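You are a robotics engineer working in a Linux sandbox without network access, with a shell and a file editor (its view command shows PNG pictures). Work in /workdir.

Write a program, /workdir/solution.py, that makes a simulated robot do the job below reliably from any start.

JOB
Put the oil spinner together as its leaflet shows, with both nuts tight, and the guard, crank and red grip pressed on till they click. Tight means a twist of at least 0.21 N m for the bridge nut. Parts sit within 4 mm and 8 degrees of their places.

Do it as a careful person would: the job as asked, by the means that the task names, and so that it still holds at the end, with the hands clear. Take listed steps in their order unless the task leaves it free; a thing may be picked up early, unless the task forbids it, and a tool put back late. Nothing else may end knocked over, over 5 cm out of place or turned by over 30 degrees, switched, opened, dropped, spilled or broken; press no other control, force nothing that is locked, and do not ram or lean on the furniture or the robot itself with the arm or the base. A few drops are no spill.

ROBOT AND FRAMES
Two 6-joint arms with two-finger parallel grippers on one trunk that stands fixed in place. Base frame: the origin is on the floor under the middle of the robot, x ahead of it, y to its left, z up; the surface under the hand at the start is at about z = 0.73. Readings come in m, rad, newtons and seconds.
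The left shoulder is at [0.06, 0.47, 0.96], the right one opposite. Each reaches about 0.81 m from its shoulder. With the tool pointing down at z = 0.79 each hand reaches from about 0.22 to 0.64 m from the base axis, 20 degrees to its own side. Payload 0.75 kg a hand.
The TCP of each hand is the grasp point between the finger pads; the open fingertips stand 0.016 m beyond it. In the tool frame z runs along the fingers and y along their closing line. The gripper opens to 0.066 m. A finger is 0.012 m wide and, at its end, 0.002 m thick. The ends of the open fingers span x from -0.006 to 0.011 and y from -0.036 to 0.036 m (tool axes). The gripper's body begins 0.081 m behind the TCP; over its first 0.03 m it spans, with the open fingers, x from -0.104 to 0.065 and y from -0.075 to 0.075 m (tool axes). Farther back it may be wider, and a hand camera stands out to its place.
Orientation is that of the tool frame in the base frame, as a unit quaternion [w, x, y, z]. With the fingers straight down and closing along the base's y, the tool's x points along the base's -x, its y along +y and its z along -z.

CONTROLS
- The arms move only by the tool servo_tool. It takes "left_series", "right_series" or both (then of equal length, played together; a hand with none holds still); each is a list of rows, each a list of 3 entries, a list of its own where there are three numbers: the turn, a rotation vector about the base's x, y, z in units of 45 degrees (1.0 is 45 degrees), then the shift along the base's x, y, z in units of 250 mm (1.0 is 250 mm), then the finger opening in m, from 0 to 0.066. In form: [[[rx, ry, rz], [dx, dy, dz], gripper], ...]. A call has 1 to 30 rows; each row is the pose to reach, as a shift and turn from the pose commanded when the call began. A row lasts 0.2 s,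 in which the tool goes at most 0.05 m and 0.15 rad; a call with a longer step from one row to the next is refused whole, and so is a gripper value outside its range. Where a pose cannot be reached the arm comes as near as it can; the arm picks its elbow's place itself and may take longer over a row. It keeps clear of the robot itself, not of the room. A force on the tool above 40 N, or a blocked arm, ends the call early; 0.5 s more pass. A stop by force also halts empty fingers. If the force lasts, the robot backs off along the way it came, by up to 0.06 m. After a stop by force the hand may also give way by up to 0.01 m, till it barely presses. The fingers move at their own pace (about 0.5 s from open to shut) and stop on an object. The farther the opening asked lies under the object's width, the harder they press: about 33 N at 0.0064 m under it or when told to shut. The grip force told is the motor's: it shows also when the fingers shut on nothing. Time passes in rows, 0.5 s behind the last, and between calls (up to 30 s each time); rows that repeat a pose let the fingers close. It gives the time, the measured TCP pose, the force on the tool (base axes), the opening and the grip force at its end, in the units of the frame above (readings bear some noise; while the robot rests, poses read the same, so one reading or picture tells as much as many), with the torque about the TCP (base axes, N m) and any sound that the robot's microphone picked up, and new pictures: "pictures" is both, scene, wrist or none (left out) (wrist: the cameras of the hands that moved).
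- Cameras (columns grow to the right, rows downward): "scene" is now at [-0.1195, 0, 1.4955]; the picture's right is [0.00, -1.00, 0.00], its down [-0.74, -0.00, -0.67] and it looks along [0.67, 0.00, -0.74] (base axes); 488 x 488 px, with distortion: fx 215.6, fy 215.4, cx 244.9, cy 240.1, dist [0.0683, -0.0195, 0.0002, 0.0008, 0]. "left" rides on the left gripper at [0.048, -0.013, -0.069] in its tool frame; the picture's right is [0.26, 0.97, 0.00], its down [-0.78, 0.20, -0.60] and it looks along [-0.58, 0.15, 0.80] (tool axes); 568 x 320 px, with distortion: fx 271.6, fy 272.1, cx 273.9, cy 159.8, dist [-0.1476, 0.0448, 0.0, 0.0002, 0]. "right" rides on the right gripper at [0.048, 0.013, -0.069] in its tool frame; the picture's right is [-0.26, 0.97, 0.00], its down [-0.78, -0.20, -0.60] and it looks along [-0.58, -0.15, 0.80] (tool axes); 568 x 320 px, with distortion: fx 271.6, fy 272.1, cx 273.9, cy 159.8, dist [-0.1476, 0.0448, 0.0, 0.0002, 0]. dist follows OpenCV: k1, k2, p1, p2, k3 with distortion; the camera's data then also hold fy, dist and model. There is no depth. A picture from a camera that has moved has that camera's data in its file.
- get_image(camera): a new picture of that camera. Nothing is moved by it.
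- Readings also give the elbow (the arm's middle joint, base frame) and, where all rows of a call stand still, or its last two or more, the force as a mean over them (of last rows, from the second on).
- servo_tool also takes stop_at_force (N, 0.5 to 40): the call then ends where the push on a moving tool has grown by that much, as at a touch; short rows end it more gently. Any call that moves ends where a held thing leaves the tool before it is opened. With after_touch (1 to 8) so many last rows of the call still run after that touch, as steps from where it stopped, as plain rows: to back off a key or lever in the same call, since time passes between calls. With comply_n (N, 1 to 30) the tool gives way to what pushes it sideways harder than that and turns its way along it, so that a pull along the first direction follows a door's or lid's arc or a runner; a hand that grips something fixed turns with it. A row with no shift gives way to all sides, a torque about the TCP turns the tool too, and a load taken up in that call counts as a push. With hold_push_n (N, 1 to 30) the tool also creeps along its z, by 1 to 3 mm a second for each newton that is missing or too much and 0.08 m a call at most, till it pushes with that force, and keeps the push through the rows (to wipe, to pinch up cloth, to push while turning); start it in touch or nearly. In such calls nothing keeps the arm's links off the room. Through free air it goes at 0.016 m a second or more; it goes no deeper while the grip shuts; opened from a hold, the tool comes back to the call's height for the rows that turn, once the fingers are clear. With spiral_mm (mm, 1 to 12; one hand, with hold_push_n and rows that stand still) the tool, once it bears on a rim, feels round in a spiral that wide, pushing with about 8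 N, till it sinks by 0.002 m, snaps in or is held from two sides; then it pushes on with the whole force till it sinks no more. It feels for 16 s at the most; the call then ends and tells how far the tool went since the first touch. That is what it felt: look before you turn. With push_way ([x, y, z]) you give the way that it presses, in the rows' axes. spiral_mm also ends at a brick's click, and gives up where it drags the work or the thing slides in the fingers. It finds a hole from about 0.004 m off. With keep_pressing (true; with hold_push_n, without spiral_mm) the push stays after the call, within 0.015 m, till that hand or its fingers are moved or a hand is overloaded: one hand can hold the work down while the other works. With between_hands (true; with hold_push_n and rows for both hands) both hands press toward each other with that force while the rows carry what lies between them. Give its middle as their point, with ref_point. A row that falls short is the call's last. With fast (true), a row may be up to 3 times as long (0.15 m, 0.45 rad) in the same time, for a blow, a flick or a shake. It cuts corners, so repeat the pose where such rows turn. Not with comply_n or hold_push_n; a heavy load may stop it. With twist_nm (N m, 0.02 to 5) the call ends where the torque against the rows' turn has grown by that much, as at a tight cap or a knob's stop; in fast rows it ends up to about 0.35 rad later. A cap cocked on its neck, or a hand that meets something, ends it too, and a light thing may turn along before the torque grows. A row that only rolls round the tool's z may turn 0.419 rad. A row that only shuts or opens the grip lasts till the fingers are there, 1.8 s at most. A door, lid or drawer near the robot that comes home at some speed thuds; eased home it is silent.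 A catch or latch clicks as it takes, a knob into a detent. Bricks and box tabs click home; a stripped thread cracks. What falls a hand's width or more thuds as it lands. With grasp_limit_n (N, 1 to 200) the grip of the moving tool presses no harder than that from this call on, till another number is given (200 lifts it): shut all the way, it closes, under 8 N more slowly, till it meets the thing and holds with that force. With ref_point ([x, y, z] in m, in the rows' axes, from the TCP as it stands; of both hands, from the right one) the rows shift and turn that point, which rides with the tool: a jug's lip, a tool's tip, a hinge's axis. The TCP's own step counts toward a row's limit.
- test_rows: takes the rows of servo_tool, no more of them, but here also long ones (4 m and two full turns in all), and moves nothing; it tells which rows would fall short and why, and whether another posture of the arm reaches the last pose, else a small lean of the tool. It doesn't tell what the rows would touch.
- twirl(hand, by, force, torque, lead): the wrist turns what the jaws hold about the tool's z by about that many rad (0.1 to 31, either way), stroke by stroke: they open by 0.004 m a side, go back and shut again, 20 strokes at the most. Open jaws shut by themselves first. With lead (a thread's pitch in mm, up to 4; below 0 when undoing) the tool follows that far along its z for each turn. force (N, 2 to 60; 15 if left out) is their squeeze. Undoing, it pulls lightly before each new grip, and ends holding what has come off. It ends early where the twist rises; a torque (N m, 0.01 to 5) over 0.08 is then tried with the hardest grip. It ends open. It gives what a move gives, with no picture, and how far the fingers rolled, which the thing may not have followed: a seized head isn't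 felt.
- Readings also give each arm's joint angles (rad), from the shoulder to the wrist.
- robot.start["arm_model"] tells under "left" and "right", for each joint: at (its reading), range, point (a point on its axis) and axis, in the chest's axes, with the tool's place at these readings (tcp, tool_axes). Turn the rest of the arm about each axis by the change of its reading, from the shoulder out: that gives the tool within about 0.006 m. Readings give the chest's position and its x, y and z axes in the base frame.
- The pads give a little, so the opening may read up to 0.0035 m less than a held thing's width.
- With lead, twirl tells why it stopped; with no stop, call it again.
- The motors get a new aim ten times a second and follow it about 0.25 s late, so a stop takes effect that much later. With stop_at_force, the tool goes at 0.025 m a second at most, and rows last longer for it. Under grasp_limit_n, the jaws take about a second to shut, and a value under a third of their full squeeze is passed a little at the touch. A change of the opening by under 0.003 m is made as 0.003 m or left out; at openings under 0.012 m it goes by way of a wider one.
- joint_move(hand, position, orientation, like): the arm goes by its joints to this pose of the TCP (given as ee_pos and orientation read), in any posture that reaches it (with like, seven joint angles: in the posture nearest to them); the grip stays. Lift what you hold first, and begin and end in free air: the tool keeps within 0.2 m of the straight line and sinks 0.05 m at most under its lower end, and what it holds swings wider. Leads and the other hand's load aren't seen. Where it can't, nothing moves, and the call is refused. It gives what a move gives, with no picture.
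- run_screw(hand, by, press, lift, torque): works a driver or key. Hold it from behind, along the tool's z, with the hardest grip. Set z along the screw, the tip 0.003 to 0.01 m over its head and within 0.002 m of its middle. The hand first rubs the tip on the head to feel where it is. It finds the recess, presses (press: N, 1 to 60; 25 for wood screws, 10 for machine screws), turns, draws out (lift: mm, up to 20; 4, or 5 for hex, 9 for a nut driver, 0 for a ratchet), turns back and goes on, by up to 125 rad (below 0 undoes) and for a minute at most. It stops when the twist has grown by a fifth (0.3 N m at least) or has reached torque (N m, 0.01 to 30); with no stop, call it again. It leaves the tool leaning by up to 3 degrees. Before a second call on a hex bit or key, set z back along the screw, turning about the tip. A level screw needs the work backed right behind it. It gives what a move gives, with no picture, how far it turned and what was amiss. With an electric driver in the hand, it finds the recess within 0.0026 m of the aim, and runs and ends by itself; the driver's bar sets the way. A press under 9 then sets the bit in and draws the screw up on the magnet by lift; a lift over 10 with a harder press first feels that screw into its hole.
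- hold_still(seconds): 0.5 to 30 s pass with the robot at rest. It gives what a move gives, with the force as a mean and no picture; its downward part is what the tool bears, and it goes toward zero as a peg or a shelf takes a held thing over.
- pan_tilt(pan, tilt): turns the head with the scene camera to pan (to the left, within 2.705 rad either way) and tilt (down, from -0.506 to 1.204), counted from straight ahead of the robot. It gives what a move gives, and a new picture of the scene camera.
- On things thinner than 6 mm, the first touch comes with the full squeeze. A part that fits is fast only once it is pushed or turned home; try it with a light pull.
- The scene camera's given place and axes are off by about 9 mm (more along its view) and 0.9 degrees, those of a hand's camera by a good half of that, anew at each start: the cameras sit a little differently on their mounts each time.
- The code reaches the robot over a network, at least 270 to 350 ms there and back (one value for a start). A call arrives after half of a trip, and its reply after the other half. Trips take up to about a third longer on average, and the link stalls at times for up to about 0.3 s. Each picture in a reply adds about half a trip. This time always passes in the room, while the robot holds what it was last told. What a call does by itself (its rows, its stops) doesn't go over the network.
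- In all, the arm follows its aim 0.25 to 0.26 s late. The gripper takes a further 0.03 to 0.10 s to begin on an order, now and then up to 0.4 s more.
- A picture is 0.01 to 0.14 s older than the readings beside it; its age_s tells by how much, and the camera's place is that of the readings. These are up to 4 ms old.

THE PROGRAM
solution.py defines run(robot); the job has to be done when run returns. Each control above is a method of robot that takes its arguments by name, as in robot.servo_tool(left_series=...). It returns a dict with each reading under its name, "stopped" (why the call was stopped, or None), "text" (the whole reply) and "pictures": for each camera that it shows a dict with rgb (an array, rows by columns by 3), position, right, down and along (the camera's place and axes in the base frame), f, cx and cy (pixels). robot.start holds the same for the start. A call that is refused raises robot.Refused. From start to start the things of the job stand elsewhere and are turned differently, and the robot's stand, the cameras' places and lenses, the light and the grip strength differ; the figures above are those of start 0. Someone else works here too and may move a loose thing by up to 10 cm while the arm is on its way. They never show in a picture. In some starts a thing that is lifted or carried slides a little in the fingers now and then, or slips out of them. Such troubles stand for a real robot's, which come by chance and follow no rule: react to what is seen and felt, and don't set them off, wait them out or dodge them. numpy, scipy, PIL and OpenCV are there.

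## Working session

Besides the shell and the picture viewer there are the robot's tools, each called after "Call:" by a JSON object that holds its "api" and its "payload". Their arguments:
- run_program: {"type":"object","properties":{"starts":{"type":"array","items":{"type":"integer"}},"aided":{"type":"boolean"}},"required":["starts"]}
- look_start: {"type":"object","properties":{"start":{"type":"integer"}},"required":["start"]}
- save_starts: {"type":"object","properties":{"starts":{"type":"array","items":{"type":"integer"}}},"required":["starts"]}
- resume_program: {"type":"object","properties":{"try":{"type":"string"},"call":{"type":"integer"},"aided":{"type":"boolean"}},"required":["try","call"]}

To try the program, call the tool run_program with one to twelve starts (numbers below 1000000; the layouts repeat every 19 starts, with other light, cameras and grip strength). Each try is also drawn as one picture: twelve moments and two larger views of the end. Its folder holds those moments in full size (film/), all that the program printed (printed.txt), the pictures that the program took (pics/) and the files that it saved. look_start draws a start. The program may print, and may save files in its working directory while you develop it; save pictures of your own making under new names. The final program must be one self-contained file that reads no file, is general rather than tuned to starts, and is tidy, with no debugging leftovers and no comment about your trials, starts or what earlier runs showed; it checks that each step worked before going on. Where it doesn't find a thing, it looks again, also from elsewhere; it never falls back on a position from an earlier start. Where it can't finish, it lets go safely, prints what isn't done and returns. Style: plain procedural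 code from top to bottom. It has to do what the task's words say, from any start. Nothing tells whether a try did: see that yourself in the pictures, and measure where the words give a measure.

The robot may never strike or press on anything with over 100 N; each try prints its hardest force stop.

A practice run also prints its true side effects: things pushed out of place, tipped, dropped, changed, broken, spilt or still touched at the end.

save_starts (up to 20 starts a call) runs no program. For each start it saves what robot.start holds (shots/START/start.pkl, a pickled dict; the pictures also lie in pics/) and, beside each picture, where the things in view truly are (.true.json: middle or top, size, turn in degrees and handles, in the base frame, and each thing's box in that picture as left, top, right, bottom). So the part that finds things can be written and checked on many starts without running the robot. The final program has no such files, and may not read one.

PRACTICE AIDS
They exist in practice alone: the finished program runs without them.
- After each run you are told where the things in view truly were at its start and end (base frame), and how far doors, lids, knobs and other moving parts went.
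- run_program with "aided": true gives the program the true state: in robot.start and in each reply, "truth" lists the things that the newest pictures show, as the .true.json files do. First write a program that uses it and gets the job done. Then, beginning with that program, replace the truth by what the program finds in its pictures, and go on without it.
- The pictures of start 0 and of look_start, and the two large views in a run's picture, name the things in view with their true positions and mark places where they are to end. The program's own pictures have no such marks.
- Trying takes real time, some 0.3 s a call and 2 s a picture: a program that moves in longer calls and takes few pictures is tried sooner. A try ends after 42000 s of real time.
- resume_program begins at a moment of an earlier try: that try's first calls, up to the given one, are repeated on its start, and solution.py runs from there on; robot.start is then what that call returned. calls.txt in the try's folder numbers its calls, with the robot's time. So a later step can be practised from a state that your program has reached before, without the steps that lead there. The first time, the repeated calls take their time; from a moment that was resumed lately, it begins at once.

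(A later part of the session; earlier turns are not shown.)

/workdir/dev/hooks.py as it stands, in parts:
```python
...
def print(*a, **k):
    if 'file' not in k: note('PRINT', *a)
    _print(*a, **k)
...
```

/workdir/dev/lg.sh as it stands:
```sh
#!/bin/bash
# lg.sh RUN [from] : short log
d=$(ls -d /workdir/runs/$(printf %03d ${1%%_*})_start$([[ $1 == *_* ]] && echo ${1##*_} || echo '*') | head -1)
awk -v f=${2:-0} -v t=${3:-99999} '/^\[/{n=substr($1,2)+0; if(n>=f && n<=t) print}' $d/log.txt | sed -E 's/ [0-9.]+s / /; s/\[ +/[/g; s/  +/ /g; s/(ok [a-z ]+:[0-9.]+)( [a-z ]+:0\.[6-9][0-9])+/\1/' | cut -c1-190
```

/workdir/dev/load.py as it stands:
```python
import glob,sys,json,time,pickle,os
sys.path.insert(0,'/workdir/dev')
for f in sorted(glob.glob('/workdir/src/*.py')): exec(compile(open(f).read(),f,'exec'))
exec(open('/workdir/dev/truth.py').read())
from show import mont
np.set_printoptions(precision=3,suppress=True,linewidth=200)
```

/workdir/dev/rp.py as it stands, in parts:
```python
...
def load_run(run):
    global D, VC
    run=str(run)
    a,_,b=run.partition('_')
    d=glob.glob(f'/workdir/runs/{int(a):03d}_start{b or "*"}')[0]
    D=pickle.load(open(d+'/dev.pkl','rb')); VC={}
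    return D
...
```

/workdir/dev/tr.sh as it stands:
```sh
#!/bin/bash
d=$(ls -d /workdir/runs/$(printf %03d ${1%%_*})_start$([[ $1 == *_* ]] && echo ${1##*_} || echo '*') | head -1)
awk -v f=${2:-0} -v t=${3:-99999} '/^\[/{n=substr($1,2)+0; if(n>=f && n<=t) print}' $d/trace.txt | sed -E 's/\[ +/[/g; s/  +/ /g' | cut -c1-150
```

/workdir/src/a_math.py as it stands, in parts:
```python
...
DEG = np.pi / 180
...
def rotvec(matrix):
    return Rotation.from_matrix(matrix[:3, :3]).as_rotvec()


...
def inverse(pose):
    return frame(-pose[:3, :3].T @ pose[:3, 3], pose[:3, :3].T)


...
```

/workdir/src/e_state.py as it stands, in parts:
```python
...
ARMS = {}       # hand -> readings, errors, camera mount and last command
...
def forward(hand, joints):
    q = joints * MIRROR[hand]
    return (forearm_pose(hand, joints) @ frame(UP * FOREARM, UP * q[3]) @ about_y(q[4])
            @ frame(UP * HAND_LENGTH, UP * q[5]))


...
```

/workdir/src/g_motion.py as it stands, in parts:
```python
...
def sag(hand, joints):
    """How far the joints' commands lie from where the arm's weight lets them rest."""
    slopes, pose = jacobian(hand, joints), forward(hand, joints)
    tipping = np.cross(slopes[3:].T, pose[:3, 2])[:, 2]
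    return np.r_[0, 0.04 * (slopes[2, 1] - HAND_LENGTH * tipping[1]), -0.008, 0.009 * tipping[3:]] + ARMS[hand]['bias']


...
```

```bash
cd /workdir && dev/lg.sh 24 | cut -c1-170
```

```text
[409] resumed; joints differ by [array([0., 2., -3., -4., 5., 5.]), array([0., -1., 2., 14., -9., -16.])]
[409] mark0 >> let_go guard
[415] obs0 lr ok guard:0.80 bush:0.00 pan:0.80 x2=7 guard@base [431.5 16. 835.9] tilt 0.4 | err [-1.5 -4. -0.1] T0 Y122
[415] mark1 >> install guard
[415] mark2 >> press_guard 
[420] obs1 lr ok guard:0.78 cup:0.00 bush:0.00 pan:0.15 x2=7 guard@base [431.6 16. 836.2] tilt 0.3 | err [-1.4 -4. 0.2] T0 Y122
[428] mark3 >> press_home ('left', 'right')
[432] ODD {'heard': 'snap'}
[442] obs2 lr ok guard:0.84 cup:0.00 bush:0.00 pan:0.15 x2=2 guard@base [432.3 15.3 835. ] tilt 0.3 | err [-0.7 -4.7 -0. ] T0 Y122
[442] mark4 >> install lid
[442] PLAN lid right seat | strain 0.2 az 90 slant 25 at [440.1 -199.8 738.0] | strain 0.0 az 49 slant 25 at [432.2 15.5 861.7] 0.0s
[442] mark5 >> take lid
[448] obs3 r ok lid:0.85 x2=0 lid@table [440.3 -199.8 749.9] tilt 0.1 | err [-2.7 -4.8 -0.1] T0 Y0
[450] obs4 r ok lid:0.82 x2=1 lid@table [440.4 -199.8 749.9] tilt 0.2 | err [-2.6 -4.8 -0.1] T0 Y0
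[454] obs5 r ok lid:0.77 x2=1 lid@table [440.4 -199.8 749.9] tilt 0.1 | err [-2.6 -4.8 -0.1] T0 Y0
[461] obs6 r ok lid:0.80 x2=0 lid@right [438.8 -201.1 778.6] tilt 0.1 | err [-4.2 -6.1 -2.4] T0 Y0
[461] mark6 >> put_on lid
[461] mark7 >> bring_over lid
[465] obs7 lr ok lid:0.87 bush:0.00 pan:0.72 x2=4 lid@right [430.1 13.1 955.3] tilt 0.2 | err [-1.9 -4.9 -0.7] T0 Y-40
[465] mark8 >> slide_on lid
[469] obs8 lr ok lid:0.84 bush:0.00 pan:0.58 x2=13 lid@right [431.2 14.8 946.3] tilt 0.2 | err [-1.8 -5.2 -0.7] T0 Y-40
[485] obs9 lr ok lid:0.82 bush:0.00 pan:0.68 x2=3 lid@right [431.9 15.8 873.7] tilt 0.2 | err [-1.1 -4.2 -0.3] T0 Y-40
[485] mark9 >> let_go lid
[491] obs10 lr ok lid:0.83 bush:0.00 pan:0.70 x2=2 lid@base [431.8 15.9 873.5] tilt 0.2 | err [-1.2 -5.1 -0.5] T0 Y-40
[491] mark10 >> install bridge
[491] PLAN bridge left spot | strain 0.0 az -97 slant 9 at [236.0 17.6 737.9] | strain 0.0 az -30 slant 5 at [420.0 240.0 737.7] 7.1s
[491] mark11 >> take bridge
[496] obs11 l ok bridge:0.91 x2=1 bridge@table [237.3 17.8 743.8] tilt 0.2 yaw -0.3 | err [-0.7 -2.2 -0.2] T0 Y0
[498] obs12 l ok bridge:0.91 x2=0 bridge@table [237.2 17.9 743.8] tilt 0.2 yaw -0.2 | err [-0.8 -2.1 -0.2] T0 Y0
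[502] obs13 l ok bridge:0.91 x2=4 bridge@table [237.5 17.8 743.7] tilt 0.2 yaw -0.2 | err [-0.5 -2.2 -0.3] T0 Y0
[505] MOVED bridge [0.238, 0.02, 0.744] [0.229, 0.02, 0.744] tilt 0
[506] ODD {'stopped': 'stopped in row 5 (left hand): the held thing left the tool; the commanded pose is now the measured one', 'stopped in row 5 (left hand)': 'the held 
[506] PRINT bridge: the left arm stopped short: stopped in row 5 (left hand): the held thing left the tool; the commanded pose is now the measured one
[506] mark12 >> recover bridge
[514] obs14 spot bridge [224. 18.] [228. -10.] [228. 46.] [228. -62.]
[518] obs15 recognise 0.91 bridge@table [225.4 17.4 744. ] tilt 0.0 yaw -0.1 | err [-0.6 -2.6 0. ] T0 Y0
[518] obs16 l ok bridge:0.93 x2=0 bridge@table [225.4 17.9 743.9] tilt 0.1 yaw -0.1 | err [-0.6 -2.1 -0.1] T0 Y0
[518] obs17 l ok bridge:0.85 x2=0 bridge@table [225.4 17.6 743.9] tilt 0.1 yaw -0.1 | err [-0.6 -2.4 -0.1] T0 Y0
[518] PLAN bridge left spot | strain 0.0 az -97 slant 9 at [224.6 17.6 737.9] | strain 0.0 az -30 slant 5 at [420.0 240.0 737.7] 6.8s
[518] mark13 >> take bridge
[520] obs18 l ok bridge:0.93 x2=0 bridge@table [225.6 18.3 743.8] tilt 0.1 yaw -0.1 | err [-0.4 -1.7 -0.2] T0 Y0
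[522] obs19 l ok bridge:0.91 x2=1 bridge@table [225.9 18.3 743.8] tilt 0.2 yaw -0.1 | err [-0.1 -1.7 -0.2] T0 Y0
[526] obs20 l ok bridge:0.88 x2=1 bridge@table [225.9 18.2 743.7] tilt 0.1 yaw -0.1 | err [-0.1 -1.8 -0.3] T0 Y0
[531] obs21 l ok bridge:0.91 x2=0 bridge@left [224.7 19.1 768.4] tilt 0.5 yaw -0.4 | err [-1.3 -1.9 -1.6] T0 Y0
[531] mark14 >> put_down bridge
[534] obs22 l ok bridge:0.92 x2=0 bridge@left [418.3 239.7 765.2] tilt 0.6 yaw 60.4 | err [2.3 -4.3 1.2] T1 Y61
[539] mark15 >> let_go bridge
[544] obs23 l ok bridge:0.90 x2=0 bridge@table [419.3 238.3 744.1] tilt 0.1 yaw 60.4 | err [2.3 -4.7 0.1] T0 Y61
[544] PLAN bridge left seat | strain 0.0 az -30 slant 20 at [419.3 238.3 738.1] | strain 0.4 az 90 slant 20 at [431.6 15.4 889.6] 0.0s
[544] mark16 >> take bridge
[546] obs24 l ok bridge:0.73 x2=0 bridge@table [418.9 238.5 744.1] tilt 0.1 yaw 60.5 | err [1.9 -4.5 0.1] T0 Y61
[548] obs25 l ok bridge:0.89 x2=1 bridge@table [419.4 238.3 744.1] tilt 0.2 yaw 60.6 | err [2.4 -4.7 0.1] T0 Y61
[552] obs26 l ok bridge:0.91 x2=0 bridge@table [419.4 238.3 744.2] tilt 0.1 yaw 60.5 | err [2.4 -4.7 0.2] T0 Y61
[558] obs27 l ok bridge:0.92 x2=0 bridge@left [418.5 238.4 771.2] tilt 0.4 yaw 60.4 | err [1.5 -4.6 0.2] T0 Y61
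[558] mark17 >> put_on bridge
[558] mark18 >> bring_over bridge
[563] obs28 lr ok bridge:0.87 basket:0.55 guard:0.77 cup:0.82 bush:0.00 pan:0.77 x2=3 bridge@left [435.5 15.5 940. ] tilt 3.0 yaw 179.6 | err [-1.5 -4.5 0. ] T3 Y-180
[563] mark19 >> slide_on bridge
[576] obs29 lr ok bridge:0.87 basket:0.53 guard:0.79 cup:0.83 bush:0.00 pan:0.77 x2=2 bridge@left [431.8 15.9 938.5] tilt 1.8 yaw 179.1 | err [-2.2 -5.1 -0.5] T2 Y179
[592] obs30 lr ok bridge:0.87 basket:0.56 guard:0.78 cup:0.80 bush:0.00 pan:0.76 x2=1 bridge@left [426.4 21.2 954. ] tilt 2.3 yaw 179.0 | err [-1.6 -4.8 -0. ] T2 Y179
[605] obs31 lr ok bridge:0.89 basket:0.50 guard:0.79 cup:0.83 bush:0.00 pan:0.77 x2=0 bridge@left [426. 21.4 935.3] tilt 2.3 yaw 179.5 | err [-1. -4.6 -0.7] T2 Y-180
[619] obs32 lr ok bridge:0.91 basket:0.46 guard:0.79 cup:0.83 bush:0.00 pan:0.77 x2=1 bridge@left [427.8 19.3 926.4] tilt 1.3 yaw 179.6 | err [-1.2 -4.7 -0.6] T1 Y-180
[626] obs33 lr ok bridge:0.90 basket:0.46 guard:0.80 cup:0.84 bush:0.00 pan:0.77 x2=1 bridge@left [429.1 18. 921.8] tilt 0.2 yaw 179.8 | err [-0.9 -5. -0.2] T0 Y-180
[634] obs34 lr ok bridge:0.90 basket:0.45 guard:0.79 cup:0.83 bush:0.00 pan:0.79 x2=3 bridge@left [431.2 16.1 927.5] tilt 0.2 yaw 179.9 | err [-1.8 -4.9 -0.5] T0 Y-180
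[651] obs35 lr ok bridge:0.84 basket:0.54 guard:0.81 cup:0.84 bush:0.00 pan:0.78 x2=1 bridge@left [431.8 16. 895.8] tilt 0.1 yaw 179.8 | err [-1.2 -5. -0.2] T0 Y-180
[651] mark20 >> let_go bridge
[657] obs36 lr ok bridge:0.86 basket:0.51 guard:0.78 cup:0.83 bush:0.00 pan:0.77 x2=1 bridge@base [431.1 16.3 895.8] tilt 0.1 yaw 179.9 | err [-0.9 -4.7 -0.2] T0 Y-180
[657] mark21 >> install right nut
[657] PLAN right nut right seat | strain 0.0 az 40 slant 10 at [244.8 -308.6 738.0] | strain 0.5 az 160 slant 10 at [432.1 -72.7 901.6] 0.1s
[657] mark22 >> take right nut
[662] obs37 r ok right nut:0.85 x2=0 right nut@table [244.9 -308.5 745.5] tilt 0.0 | err [-3.1 -3.5 0.5] T0 Y0
[664] obs38 r ok right nut:0.85 x2=0 right nut@table [244.9 -308.4 745.5] tilt 0.1 | err [-3.1 -3.4 0.5] T0 Y0
[668] obs39 r ok right nut:0.73 x2=0 right nut@table [244.9 -308.5 745.5] tilt 0.1 | err [-3.1 -3.5 0.5] T0 Y0
[674] obs40 r ok right nut:0.83 x2=0 right nut@right [245. -308.6 776.6] tilt 2.1 | err [-3. -3.6 -0.4] T1 Y0
[674] mark23 >> put_on right nut
[674] mark24 >> bring_over right nut
[679] obs41 lr ok right nut:0.69 basket:0.57 guard:0.79 cup:0.75 bush:0.00 pan:0.53 bridge:0.61 x2=3 right nut@right [434.5 -73.8 934.8] tilt 0.2 | err [-2.5 -4.8 -0.2] T
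[679] mark25 >> slide_on right nut
[685] obs42 lr ok right nut:0.69 basket:0.56 guard:0.79 cup:0.76 bush:0.00 pan:0.52 bridge:0.62 x2=2 right nut@right [432.9 -73. 928.7] tilt 0.1 | err [-2.1 -4. -0.3] T1 
[694] obs43 lr ok right nut:0.77 basket:0.53 guard:0.80 cup:0.76 bush:0.00 pan:0.52 bridge:0.56 x2=3 right nut@right [431. -72.6 916.7] tilt 1.0 | err [-2. -4.6 -0.3] T0 
[694] mark26 screw
[694] PRINT ] else put_down)(goal)
[694] Traceback (most recent call last):
[694] PRINT real 626s
```

```bash
cd /workdir && dev/tr.sh 24 500 508 | cut -c1-120; dev/tr.sh 24 563 651 | sed 's/bridge\[.*//' | cut -c1-120
```

```text
[500] l glide want [-1.9 0.5 -15.0] miss [-0.6 1.0 -0.1] 0.4d z=31.7 F [0.3 0.5 2.5] 
[501] l glide want [-0.6 -1.2 -13.0] miss [-0.0 0.3 0.0] 0.3d z=18.7 F [0.8 -1.8 1.7] 
[503] l settle want [0.8 -0.4 -4.3] miss [-0.8 0.4 -0.0] 0.4d z=14.6 F [-0.8 0.8 2.9] 
[504] l settle want [0.8 -0.4 0.0] miss [0.4 -0.6 0.2] 0.2d z=14.8 F [-0.5 0.7 0.5] 
[505] l SET_GRIP moved [3.5 -0.3 1.7] open 5.8 F [0.5 -0.1 0.6] T [16. 4. -7.] lag [3 5 1 1 3 2]
[506] ODD {'stopped': 'stopped in row 5 (left hand): the held thing left the tool; the commanded pose is now t
[506] >> recover bridge
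[507] l SET_GRIP moved [0.0 0.0 0.0] open 47.4 F [-0.7 1.7 -0.2] T [-18. -2. 5.] lag [1 19 6 -2 2 2]
[508] l glide want [1.0 0.7 13.9] miss [1.5 -4.4 5.8] 0.8d z=46.8 F [0.0 -1.6 -4.8] 
[563] >> slide_on bridge
[564] l glide want [-3.4 -0.2 0.0] miss [2.9 -0.1 -9.1] 2.9d z=186.9 F [11.7 -11.4 -1.7] 
[565] l settle want [-2.9 0.1 8.1] miss [1.7 -1.0 -6.5] 2.7d z=188.6 F [10.9 -11.5 -1.2] 
[566] l settle want [-1.7 1.0 6.5] miss [2.5 -0.7 -5.6] 2.3d z=189.4 F [10.2 -12.4 -1.4] 
[567] l settle want [-2.5 0.7 5.6] miss [1.5 -0.8 -5.7] 3.0d z=189.4 F [10.9 -12.0 -1.2] 
[568] l settle want [-1.5 0.8 5.7] miss [1.8 -1.1 -4.6] 2.2d z=190.4 F [10.9 -11.1 -1.3] 
[569] l settle want [-1.8 1.1 4.6] miss [0.3 0.2 -5.1] 2.7d z=190.0 F [11.6 -12.6 -1.4] 
[570] l settle want [-0.3 -0.2 5.1] miss [-0.1 -0.3 -2.7] 2.1d z=192.3 F [11.0 -11.1 -1.2] 
[571] l settle want [0.1 0.3 2.7] miss [-0.1 -0.4 -2.7] 2.1d z=192.3 F [8.3 -8.6 -2.4] 
[572] l settle want [0.1 0.4 2.7] miss [-0.1 0.5 -0.6] 2.0d z=194.5 F [10.1 -10.1 -2.8] 
[573] l settle want [0.1 -0.5 0.6] miss [-0.1 0.5 -0.5] 2.0d z=194.6 F [8.5 -9.1 -2.6] 
[574] l settle want [0.1 -0.5 0.5] miss [-0.1 0.5 -0.4] 2.0d z=194.7 F [7.8 -8.4 -2.7] 
[577] l settle want [0.3 -0.5 -2.0] miss [-0.3 0.5 2.0] 2.0d z=194.5 F [9.4 -11.8 -2.2] 
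[578] l settle want [0.3 -0.5 -2.0] miss [-0.3 0.5 2.0] 2.0d z=194.5 F [7.5 -7.3 -2.3] 
[579] l settle want [0.3 -0.5 -2.0] miss [-1.3 0.5 3.1] 1.9d z=195.7 F [10.6 -11.8 -0.3] 
[580] l settle want [1.3 -0.5 -3.1] miss [-2.0 1.5 4.5] 1.6d z=197.1 F [10.1 -11.3 -0.5] 
[581] l settle want [2.0 -1.5 -4.5] miss [-1.4 0.7 8.5] 1.6d z=201.0 F [5.2 -5.7 -3.0] 
[582] l settle want [1.4 -0.7 -8.5] miss [-2.0 0.7 6.4] 1.1d z=199.0 F [10.9 -12.2 -0.9] 
[583] l settle want [2.0 -0.7 -6.4] miss [-2.5 2.0 6.4] 1.5d z=199.0 F [11.6 -11.0 -0.6] 
[584] l settle want [2.5 -2.0 -6.4] miss [-1.9 1.1 7.8] 1.1d z=200.3 F [10.8 -10.8 -1.1] 
[585] l settle want [1.9 -1.1 -7.8] miss [-2.9 2.5 9.4] 1.1d z=201.9 F [10.7 -11.8 -1.1] 
[586] l settle want [2.9 -2.5 -9.4] miss [-2.9 2.0 9.1] 1.0d z=201.6 F [2.7 -2.8 -2.1] 
[587] l feed want [2.7 -1.8 -3.0] miss [-4.7 3.1 5.9] 1.7d z=204.5 F [-1.2 1.5 -4.7] 
[588] l feed want [4.7 -3.1 -2.0] miss [-4.7 4.6 5.1] 1.8d z=207.6 F [6.7 -7.0 -0.3] push 3 
[589] l feed want [4.7 -4.6 -2.0] miss [-5.1 4.8 3.3] 2.2d z=208.9 F [1.7 -2.1 1.2] push 6 
[590] l feed want [5.1 -4.8 -2.0] miss [-5.6 5.6 3.2] 2.5d z=210.1 F [2.5 -2.7 -0.3] push 9 
[593] l glide want [5.7 -5.9 -13.9] miss [-3.5 2.2 8.0] 1.4d z=204.0 F [5.4 -7.1 -0.4] 
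[594] l settle want [3.5 -2.2 -9.0] miss [-4.6 2.8 4.0] 1.4d z=199.0 F [8.6 -10.1 -0.7] 
[595] l settle want [4.6 -2.8 -4.0] miss [-4.7 2.9 5.2] 1.5d z=200.2 F [5.5 -5.3 -0.9] 
[596] l settle want [4.7 -2.9 -5.2] miss [-6.9 4.9 5.5] 2.3d z=200.6 F [-4.3 4.3 -2.9] 
[597] l settle want [6.9 -4.9 -5.5] miss [-5.5 4.5 4.8] 2.1d z=199.8 F [3.2 -3.4 -0.2] 
[598] l settle want [5.5 -4.5 -4.8] miss [-5.3 4.8 0.3] 1.9d z=195.4 F [9.0 -9.3 -1.4] 
[599] l settle want [5.3 -4.8 -0.3] miss [-4.6 4.2 2.5] 1.7d z=197.5 F [6.9 -7.2 -0.4] 
[600] l settle want [4.6 -4.2 -2.5] miss [-6.0 5.6 2.1] 2.3d z=197.1 F [-0.6 -0.2 -1.0] 
[601] l settle want [6.0 -5.6 -2.1] miss [-4.9 4.6 -0.3] 1.8d z=194.8 F [6.8 -7.2 -0.5] 
[602] l settle want [4.9 -4.6 0.3] miss [-6.1 6.1 -0.7] 2.4d z=194.3 F [2.3 -2.8 -0.9] 
[603] l settle want [6.1 -6.1 0.7] miss [-6.2 6.1 -3.8] 2.4d z=191.2 F [2.2 -2.5 -2.7] 
[606] l settle want [6.2 -6.2 1.2] miss [-6.4 4.8 -0.3] 2.0d z=192.2 F [-0.8 1.4 -2.0] 
[607] l settle want [6.4 -4.8 0.3] miss [-4.8 5.2 1.0] 1.8d z=193.5 F [-6.4 8.1 -2.5] 
[608] l settle want [4.8 -5.2 -1.0] miss [-4.9 5.3 1.5] 1.9d z=194.0 F [0.1 -0.7 -0.4] 
[609] l settle want [4.9 -5.3 -1.5] miss [-5.9 5.1 -1.0] 2.0d z=191.5 F [2.1 -2.7 -0.6] 
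[610] l settle want [5.9 -5.1 1.0] miss [-4.4 4.1 0.2] 1.5d z=192.7 F [0.9 -0.9 -1.3] 
[611] l settle want [4.4 -4.1 -0.2] miss [-5.0 4.4 -2.1] 1.7d z=190.4 F [1.6 -1.7 -0.4] 
[612] l settle want [5.0 -4.4 2.1] miss [-4.3 3.2 1.5] 1.4d z=194.1 F [-0.2 0.0 -2.7] 
[613] l settle want [4.3 -3.2 -1.5] miss [-5.9 4.5 -2.3] 1.8d z=190.2 F [-0.4 0.2 -2.1] 
[614] l settle want [5.9 -4.5 2.3] miss [-3.9 4.0 1.7] 1.4d z=194.3 F [-3.7 5.1 -3.3] 
[615] l settle want [3.9 -4.0 -1.7] miss [-5.7 5.5 -1.8] 2.2d z=190.7 F [-6.6 7.0 -2.5] 
[616] l feed want [5.5 -5.3 -3.0] miss [-4.7 4.2 -2.5] 1.6d z=185.2 F [6.4 -7.6 -1.3] 
[617] l feed want [4.7 -4.2 -3.5] miss [-3.9 3.7 0.8] 1.2d z=182.5 F [0.6 -0.2 0.8] 
[620] l feed want [4.3 -3.6 -3.0] miss [-4.5 4.1 -1.6] 1.3d z=177.8 F [3.4 -3.5 3.8] 
[621] l feed want [4.5 -4.1 -4.0] miss [-3.3 3.0 4.1] 0.8d z=177.9 F [0.7 -1.0 3.9] 
[622] l feed want [3.3 -3.0 -2.0] miss [-2.9 2.2 2.0] 0.6d z=177.9 F [-5.3 5.7 5.4] push 3 
[623] l feed want [2.9 -2.3 -2.0] miss [-2.9 2.3 2.1] 0.9d z=178.0 F [-5.2 6.9 4.8] push 6 
[624] l feed want [2.9 -2.3 -2.0] miss [-2.9 2.4 1.9] 0.3d z=177.9 F [5.6 -6.1 15.5] push 9 
[627] l glide want [3.1 -2.5 6.2] miss [-4.3 3.4 1.1] 1.2d z=185.2 F [-7.3 8.2 -4.7] 
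[628] l settle want [4.3 -3.4 -2.1] miss [-2.4 2.9 0.9] 0.7d z=183.9 F [-6.7 6.4 -2.8] 
[629] l settle want [2.4 -2.9 -0.9] miss [-1.8 1.8 -0.7] 0.7d z=182.4 F [-6.8 8.7 -3.6] 
[630] l settle want [1.8 -1.8 0.7] miss [-1.9 1.8 -0.5] 0.8d z=182.6 F [-3.2 3.2 -3.2] 
[631] l settle want [1.9 -1.8 0.5] miss [-2.0 2.1 -2.2] 0.9d z=180.9 F [8.1 -7.6 -1.8] 
[632] l settle want [2.0 -2.1 2.2] miss [-1.2 0.7 0.2] 0.5d z=183.2 F [-3.6 3.6 -3.3] 
[635] l settle want [1.0 -0.5 -2.9] miss [-1.9 1.5 -0.4] 0.5d z=180.1 F [0.2 -0.2 0.9] 
[636] l settle want [1.9 -1.5 0.4] miss [-1.6 0.7 -0.6] 0.3d z=180.0 F [1.5 -0.7 0.2] 
[637] l settle want [1.6 -0.7 0.6] miss [-0.3 1.9 -0.5] 0.2d z=180.0 F [-7.5 7.6 -2.5] 
[638] l settle want [0.3 -1.9 0.5] miss [-1.1 -0.2 -1.0] 0.3d z=179.5 F [-6.2 8.5 -3.0] 
[639] l settle want [1.1 0.2 1.0] miss [-0.8 0.4 0.7] 0.4d z=181.2 F [-2.8 3.1 -5.3] 
[640] l feed want [0.5 -0.3 -3.0] miss [-1.2 0.4 -1.2] 0.4d z=177.1 F [8.7 -8.9 -1.2] 
[641] l feed want [1.1 -0.4 -4.0] miss [-1.3 0.6 0.6] 0.3d z=173.7 F [2.0 -1.7 1.5] 
[642] l feed want [1.3 -0.5 -5.0] miss [-1.0 0.7 1.2] 0.2d z=169.8 F [2.2 -2.9 2.1] 
[643] l feed want [1.0 -0.6 -6.0] miss [-1.0 0.5 -0.5] 0.2d z=163.3 F [0.8 -0.7 1.2] 
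[644] l feed want [1.0 -0.5 -7.0] miss [-1.2 0.6 -0.1] 0.2d z=156.3 F [0.7 -1.7 1.4] 
[645] l feed want [1.2 -0.6 -5.4] miss [-0.5 0.4 1.7] 0.2d z=152.6 F [-3.0 3.7 -0.5] 
[646] l feed want [0.5 -0.4 -1.7] miss [-0.3 0.3 1.1] 0.2d z=152.0 F [0.0 0.0 4.9] 
[647] l feed want [0.3 -0.3 -1.1] miss [-0.2 0.1 1.2] 0.2d z=152.0 F [-5.1 4.8 7.9] push 3 
[648] l feed want [0.2 -0.2 -1.2] miss [-0.2 0.2 1.2] 0.1d z=152.0 F [-5.8 7.1 6.7] push 6 
[649] l feed want [0.2 -0.2 -1.2] miss [-0.1 0.2 1.2] 0.2d z=152.0 F [-4.9 5.4 10.5] push 9 
[651] >> let_go bridge
```

```bash
cd /workdir && cat > dev/lag.py <<'E'
import sys; argv=sys.argv[1:]; __name__='x'
exec(open('/workdir/dev/rp.py').read())
load_run(argv[0]); h=argv[1]; ARMS[h]=dict(bias=np.zeros(6))
want=set()
for a in argv[2:]:
    p=list(map(int,a.split(':'))); want|=set(range(*p)) if len(p)>1 else set(p)
for c in D['calls']:
    if c['n'] in want and h+'_joint angles' in c['r']:
        q=np.delete(np.array(c['r'][h+'_joint angles']),2); aim=c['aim'][h]
        A,B=forward(h,aim-sag(h,q)),forward(h,q)
        print(c['n'],[t for t in c['tag'] if t in('travel','settle','glide','feed','set_grip','ease','park')][:1],np.round(q,2).tolist(),np.round((aim-q-sag(h,q))*1000).astype(int),'cart',(B-A)[:3,3]*1000,rotvec(B@inverse(A))/DEG)
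E
OMP_NUM_THREADS=1 python dev/lag.py 24 left 503:512 524:540:3 553:575 580:640:10
```

```text
503 ['settle'] [1.15, 0.75, 1.48, 0.11, 0.92, -0.52] [ -4  12   9   6  -7 -12] cart [ 0.7 -4.2  7.6] [-0.5 -0.5  0.2]
504 ['settle'] [1.15, 0.75, 1.48, 0.11, 0.92, -0.53] [-3  2  1  5 -2 -5] cart [-0.6 -0.5  1.2] [ 0.1 -0.2 -0.1]
505 ['set_grip'] [1.15, 0.75, 1.48, 0.11, 0.92, -0.54] [2 5 3 3 1 0] cart [ 2.2 -1.6  3.2] [-0.4 -0.3  0. ]
506 ['glide'] [1.15, 0.72, 1.48, 0.11, 0.94, -0.53] [ -1 -19  -2  -1   5   1] cart [-1.9  2.9 -9.8] [ 0.9  0.4 -0. ]
507 ['set_grip'] [1.15, 0.72, 1.48, 0.11, 0.94, -0.53] [ 0 19  8 -1  0  0] cart [ 2.7 -6.3 11.3] [-1.4 -0.6  0. ]
508 ['glide'] [1.14, 0.69, 1.46, 0.1, 0.97, -0.53] [-2 -6  8 -2  0  2] cart [-0.6 -2.3 -1.1] [-0.1  0.  -0.2]
509 ['glide'] [1.14, 0.66, 1.47, 0.1, 0.99, -0.52] [-4 -2 12 -3 10 -1] cart [ 0.4 -6.6  2.3] [-1.1 -0.4 -0. ]
510 ['glide'] [1.14, 0.64, 1.46, 0.1, 1.02, -0.52] [-4  3  2 -3  9 -1] cart [-1.  -3.7  2. ] [-0.8 -0.2 -0.1]
511 ['travel'] [1.17, 0.41, 1.43, -0.3, 1.66, -0.79] [  0  -5  22  -7 -10   8] cart [ 0.2 -3.9  3.1] [-0.5  0.4 -0.1]
524 ['glide'] [1.17, 0.69, 1.51, 0.11, 0.93, -0.51] [ 4 31 10  0  1  3] cart [ 5.4 -8.4 17.1] [-2.2 -0.9  0.1]
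527 ['settle'] [1.17, 0.74, 1.5, 0.11, 0.9, -0.51] [-1 28  2  2 -1 -9] cart [ 2.6 -6.1 13.9] [-1.5 -0.7  0.4]
530 ['glide'] [1.18, 0.69, 1.5, 0.11, 0.97, -0.5] [-4 -7  4  2  0  1] cart [-1.4 -0.9 -2.4] [ 0.2 -0.  -0.3]
533 ['travel'] [0.53, 0.51, 1.85, 0.11, 0.72, -0.12] [-10  29   8  18  -5 -28] cart [ 5.5 -5.5 13.7] [-0.3 -1.8  0.2]
536 ['feed'] [0.53, 0.55, 1.85, 0.12, 0.69, -0.14] [-11  28   2  24  -2 -23] cart [ 4.1 -4.1 11.9] [-0.  -1.7 -0.3]
539 ['feed'] [0.53, 0.56, 1.85, 0.13, 0.67, -0.14] [-11  35  11  20  -6 -29] cart [ 7.7 -7.1 16.5] [-0.5 -2.2  0.1]
553 ['settle'] [0.59, 0.82, 1.39, -0.07, 1.3, 0.07] [-6 30  2  6 -8 -5] cart [ 3.8 -4.2 13.5] [-0.4 -1.4 -0.3]
554 ['settle'] [0.59, 0.82, 1.39, -0.07, 1.3, 0.07] [-5 15  5  3 -7 -4] cart [ 2.2 -3.5  7.8] [-0.2 -0.8 -0.2]
555 ['set_grip'] [0.59, 0.82, 1.39, -0.07, 1.3, 0.07] [-5 15  3  3 -7 -4] cart [ 1.6 -3.1  7.4] [-0.1 -0.7 -0.2]
556 ['glide'] [0.59, 0.8, 1.39, -0.07, 1.32, 0.07] [-8 -4 10  7  1 -5] cart [ 1.3 -3.4 -0.1] [ 0.1 -0.6 -0.4]
557 ['glide'] [0.59, 0.77, 1.38, -0.07, 1.35, 0.07] [-8 -6  7  6 -1 -2] cart [-0.  -2.5 -1.2] [ 0.3 -0.2 -0.5]
559 ['travel'] [0.77, 0.7, 0.79, 0.09, 1.57, 1.88] [ -7 -33 106  22 -88 -11] cart [ 1.9 -1.5 13.5] [ 1.5 -0.2 -0.3]
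560 ['travel'] [0.82, 0.74, 0.84, 0.15, 1.37, 2.36] [ -5 -53 110  19 -82 -22] cart [ 3.8 -4.   3. ] [1.6 0.5 0.1]
561 ['travel'] [0.82, 0.74, 0.84, 0.15, 1.37, 2.36] [ -5 -53 110  19 -82 -22] cart [ 3.8 -4.   3. ] [1.6 0.5 0.1]
564 ['glide'] [0.82, 0.74, 0.88, 0.15, 1.34, 2.35] [ -4 -64 108  18 -83 -19] cart [ 3.8 -3.4 -4.2] [2.2 1.1 0. ]
565 ['settle'] [0.82, 0.73, 0.88, 0.15, 1.34, 2.35] [ -6 -63 113  18 -86 -21] cart [ 3.1 -4.6 -2.4] [ 2.1  1.  -0. ]
566 ['settle'] [0.82, 0.73, 0.89, 0.15, 1.33, 2.35] [ -6 -63 108  20 -81 -19] cart [ 3.3 -4.6 -3.5] [ 2.1  0.9 -0.1]
567 ['settle'] [0.82, 0.73, 0.87, 0.15, 1.34, 2.35] [ -7 -71 123  18 -96 -23] cart [ 2.9 -4.9 -3.5] [ 2.4  1.3 -0. ]
568 ['settle'] [0.82, 0.72, 0.89, 0.15, 1.32, 2.35] [ -6 -67 111  19 -85 -19] cart [ 3.5 -4.5 -4.7] [ 2.3  1.  -0.1]
569 ['settle'] [0.82, 0.72, 0.9, 0.15, 1.33, 2.35] [ -6 -62 105  20 -80 -19] cart [ 3.2 -4.2 -4.2] [ 2.2  0.9 -0.1]
570 ['settle'] [0.82, 0.71, 0.91, 0.16, 1.32, 2.34] [ -6 -60 100  17 -80 -17] cart [ 2.4 -4.  -4.2] [ 2.2  1.1 -0.2]
571 ['settle'] [0.82, 0.71, 0.91, 0.16, 1.32, 2.34] [ -7 -61 100  18 -76 -16] cart [ 2.5 -4.7 -4.9] [ 2.2  0.9 -0.3]
572 ['settle'] [0.82, 0.7, 0.91, 0.16, 1.32, 2.34] [ -5 -60 100  17 -77 -15] cart [ 3.  -4.2 -3.9] [ 2.1  1.  -0.3]
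573 ['settle'] [0.82, 0.7, 0.91, 0.16, 1.32, 2.34] [ -4 -62 103  19 -79 -15] cart [ 3.9 -3.6 -4.6] [ 2.2  0.9 -0.3]
574 ['settle'] [0.82, 0.7, 0.91, 0.16, 1.32, 2.34] [ -4 -65 106  19 -80 -15] cart [ 4.2 -3.8 -5.4] [ 2.3  1.  -0.3]
580 ['settle'] [0.82, 0.69, 0.93, 0.16, 1.31, 2.34] [ -5 -64 109  16 -84 -20] cart [ 3.5 -4.6 -3.5] [ 2.1  1.2 -0.1]
590 ['feed'] [0.82, 0.67, 0.91, 0.15, 1.35, 2.35] [ -6 -43 115  17 -87 -12] cart [ 3.7 -5.5 10.8] [ 1.2  0.  -0.5]
600 ['settle'] [0.82, 0.67, 0.96, 0.16, 1.31, 2.34] [ -6 -44 109  15 -92 -17] cart [ 2.7 -4.6  7.7] [ 1.6  0.7 -0.3]
610 ['settle'] [0.82, 0.67, 0.98, 0.16, 1.28, 2.34] [ -6 -32  90  17 -78 -20] cart [ 1.8 -3.8  8.6] [ 1.3  0.4 -0.1]
620 ['feed'] [0.82, 0.67, 1.02, 0.17, 1.23, 2.33] [ -6 -26  91  13 -72 -20] cart [ 2.9 -6.1 12.5] [ 0.7  0.1 -0.1]
630 ['settle'] [0.82, 0.68, 1.0, 0.16, 1.24, 2.33] [ -7 -39  96  19 -78 -16] cart [ 2.7 -4.9  6.1] [ 1.5  0.3 -0.4]
```

```bash
cd /workdir && dev/lg.sh 19 | grep -n -i "ODD\|PLAN" | cut -c1-150; dev/tr.sh 19 | grep -B2 -A4 "SET_GRIP" | grep -v "^--" | sed -n '1,200p' | grep -B2 -A3 "open [12][0-9]\.\|open [0-9]\." | cut -c1-125 | head -50; dev/tr.sh 24 685 | cut -c1-110
```

```text
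3:[93] PLAN grip right spot | cost 3.5 grasp (29, 14) slant 50 at [528.3 -342.3 747.7] | cost 0.5 grasp (29, 11) slant 35 at [340.0 -140.0 738.0] 2.1s
14:[119] PLAN cup left seat | cost 0.0 grasp (37, 35) slant 5 at [439.2 444.3 738.2] | cost 0.1 grasp (37, 35) slant 5 at [336.5 15.7 750.0] 0.1s
30:[168] PLAN pan left seat | cost 0.3 grasp (14, 32) slant 10 at [274.3 232.1 737.9] | cost 0.1 grasp (14, 32) slant 10 at [432.3 15.7 782.0] 0.0s
35:[183] ODD {'stopped': 'stopped in row 6 (left hand): the held thing left the tool; the commanded pose is now the measured one', 'stopped in row 6 (
41:[197] PLAN pan left seat | cost 0.3 grasp (14, 32) slant 10 at [275.0 232.4 737.9] | cost 0.1 grasp (14, 32) slant 10 at [432.4 15.8 782.0] 0.0s
57:[250] PLAN bush left seat | cost 0.5 grasp (38, 24) slant 10 at [324.8 443.6 738.0] | cost 0.1 grasp (38, 31) slant 10 at [432.0 15.8 796.3] 0.1s
72:[300] PLAN basket right seat | cost 0.5 grasp (16, 11) slant 20 at [236.8 -175.4 737.9] | cost 0.2 grasp (16, 5) slant 20 at [431.9 15.5 810.3] 0.0
87:[355] PLAN guard left seat | cost 0.0 grasp (63, 32) slant 5 at [440.0 260.6 738.2] | cost 0.0 grasp (63, 27) slant 5 at [431.8 15.7 802.1] 0.0s
[103] r settle want [-0.5 1.4 -3.8] miss [1.3 -0.5 0.2] 0.2d z=11.7 F [-4.4 -0.7 3.6] 
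[104] r settle want [-1.3 0.5 -0.2] miss [0.6 -0.1 -0.3] 0.4d z=11.2 F [4.3 0.4 -4.3] 
[105] r SET_GRIP moved [0.1 -0.2 -0.1] open 22.3 F [4.2 -0.5 -0.7] T [6. -4. 11.] lag [1 -6 5 -10 -4 8]
[106] r glide want [0.0 0.0 15.0] miss [0.9 0.9 2.1] 0.2d z=26.1 F [3.9 0.2 -7.0] 
[107] r glide want [-0.9 -0.9 12.9] miss [-0.1 1.5 0.4] 0.4d z=39.4 F [3.5 1.0 -6.5] 
[108] >> put_down grip
[112] r glide want [1.5 0.4 -13.2] miss [-1.8 -0.2 2.8] 0.2d z=10.8 F [-3.2 -6.1 2.2] 
[114] >> let_go grip
[115] r EASE moved [-0.2 -0.1 -0.0] open 22.3 F [-0.1 -0.9 -0.5] T [12. -7. 10.] lag [0 0 0 -2 -2 0]
[116] r SET_GRIP moved [-0.2 -0.3 0.1] open 38.2 F [-1.1 -2.5 -0.3] T [14. -11. 5.] lag [0 0 0 -2 -4 0]
[117] r glide want [-2.1 5.8 19.1] miss [-1.8 0.5 -3.1] 0.4d z=50.4 F [0.1 0.6 -4.1] 
[118] r glide want [-0.3 5.2 22.2] miss [1.2 -1.1 -2.1] 0.4d z=70.5 F [-0.6 -0.3 -4.3] 
--
[180] l settle want [0.4 -0.1 -5.1] miss [0.9 -0.5 -0.3] 0.2d z=13.4 F [-2.1 2.4 3.3] 
[181] l settle want [-0.9 0.5 0.3] miss [0.0 0.0 -0.3] 0.2d z=13.4 F [2.8 -2.8 -4.8] 
[182] l SET_GRIP moved [0.4 -0.0 0.4] open 22.1 F [2.6 -2.4 -0.8] T [0. -4. -2.] lag [3 -12 8 2 -2 3]
[183] ODD {'stopped': 'stopped in row 6 (left hand): the held thing left the tool; the commanded pose is now t
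[183] >> recover pan
[184] l SET_GRIP moved [0.0 0.0 0.0] open 34.0 F [-1.4 1.4 -0.3] T [-11. -14. 5.] lag [1 14 7 -1 -1 -1]
--
[204] l glide want [0.7 -0.3 -13.0] miss [0.1 1.1 -0.3] 0.3d z=17.5 F [-1.6 1.1 2.9] 
[206] l settle want [0.1 -1.0 -3.9] miss [0.7 -0.1 0.5] 0.2d z=14.3 F [0.6 -0.8 2.8] 
[207] l SET_GRIP moved [-0.4 0.0 -0.1] open 21.9 F [-0.9 1.9 4.9] T [1. -18. -4.] lag [3 12 6 0 -3 5]
[208] l glide want [0.0 0.0 15.0] miss [0.2 -0.8 -0.6] 0.3d z=14.1 F [-0.5 -0.8 -6.6] 
[209] l glide want [-0.2 0.8 15.6] miss [0.7 -0.3 -0.3] 0.3d z=29.4 F [0.8 -0.9 -6.8] 
[210] >> bring_over pan
[216] >> slide_on pan
[244] >> let_go pan
[245] l EASE moved [0.0 -0.1 0.3] open 21.9 F [-3.6 4.7 -2.9] T [-10. -17. -5.] lag [0 -2 2 0 -1 0]
[246] l SET_GRIP moved [-0.4 0.3 0.6] open 32.0 F [-3.3 4.5 -1.5] T [-13. -17. -5.] lag [0 -2 4 0 -7 0]
[247] l glide want [-1.4 1.2 20.8] miss [0.1 0.1 -2.5] 0.5d z=77.8 F [5.1 -6.8 -3.5] 
[248] l glide want [-1.5 1.2 23.4] miss [0.3 0.1 -1.1] 0.1d z=100.1 F [5.4 -8.0 -2.0] 
--
[263] l settle want [-1.4 0.0 -5.5] miss [0.1 1.0 0.8] 0.4d z=11.9 F [0.3 0.5 3.0] 
[264] l settle want [-0.1 -1.0 -0.8] miss [0.7 -0.4 -0.3] 0.3d z=10.7 F [-3.8 0.0 2.1] 
[265] l SET_GRIP moved [0.7 0.0 0.4] open 24.8 F [-3.2 -0.0 1.6] T [4. -17. 7.] lag [2 11 -2 -2 3 3]
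[266] l glide want [0.0 0.0 15.0] miss [3.0 0.2 2.0] 1.0d z=17.5 F [2.0 -0.4 -4.8] 
[267] l glide want [-3.0 -0.2 13.0] miss [2.4 0.9 0.7] 0.5d z=31.1 F [-0.5 0.4 -5.6] 
[268] >> bring_over bush
[273] >> slide_on bush
[294] >> let_go bush
[295] l EASE moved [-0.3 0.6 -0.8] open 24.8 F [-4.4 5.0 -0.7] T [-17. -6. 3.] lag [0 -2 0 1 0 0]
[296] l SET_GRIP moved [0.3 -0.5 0.0] open 35.9 F [1.9 -2.6 -0.3] T [20. 5. 3.] lag [0 0 0 1 3 0]
[297] l glide want [-1.0 1.3 20.9] miss [0.8 -0.1 -4.6] 0.2d z=84.5 F [3.9 -4.4 -4.4] 
[298] l glide want [-1.8 1.4 25.5] miss [0.1 0.5 -2.1] 0.5d z=107.9 F [1.3 -0.8 -4.2] 
--
[310] r glide want [-1.4 1.0 -11.9] miss [1.4 0.1 0.7] 0.2d z=79.6 F [0.9 1.0 2.9] 
[312] r settle want [-1.7 -0.1 -4.4] miss [0.3 0.0 0.5] 0.2d z=75.3 F [1.0 0.2 2.6] 
[313] r SET_GRIP moved [-0.4 0.6 -0.1] open 11.2 F [-0.0 0.4 3.9] T [5. -3. -7.] lag [1 12 4 -1 -2 2]
[314] r glide want [0.0 0.0 15.0] miss [-3.3 -3.2 -2.3] 0.6d z=12.5 F [-0.4 0.3 -8.9] 
[686] r settle want [-1.2 0.4 -2.7] miss [-0.0 0.4 0.1] 0.4d z=180.6 F [8.8 10.0 0.1] 
[687] r feed want [0.0 -0.1 -3.0] miss [-0.3 -0.7 -1.0] 0.3d z=176.6 F [8.1 10.4 1.2] 
[688] r feed want [0.1 0.1 -4.0] miss [-0.8 0.1 -1.0] 0.3d z=171.6 F [9.7 12.2 0.3] 
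[689] r feed want [0.7 0.1 -5.0] miss [-0.7 -0.1 4.9] 0.3d z=171.5 F [2.9 3.0 5.8] 
[690] r feed want [0.7 0.1 -2.0] miss [-0.5 -0.1 1.9] 0.3d z=171.4 F [0.0 1.4 9.2] push 3 
[691] r feed want [0.5 0.1 -2.0] miss [-0.5 -0.0 1.9] 0.2d z=171.3 F [-2.2 -2.6 11.5] push 6 
[692] r feed want [0.5 0.0 -2.0] miss [-0.5 0.0 2.0] 0.2d z=171.3 F [-4.3 -3.0 13.4] push 9 
```

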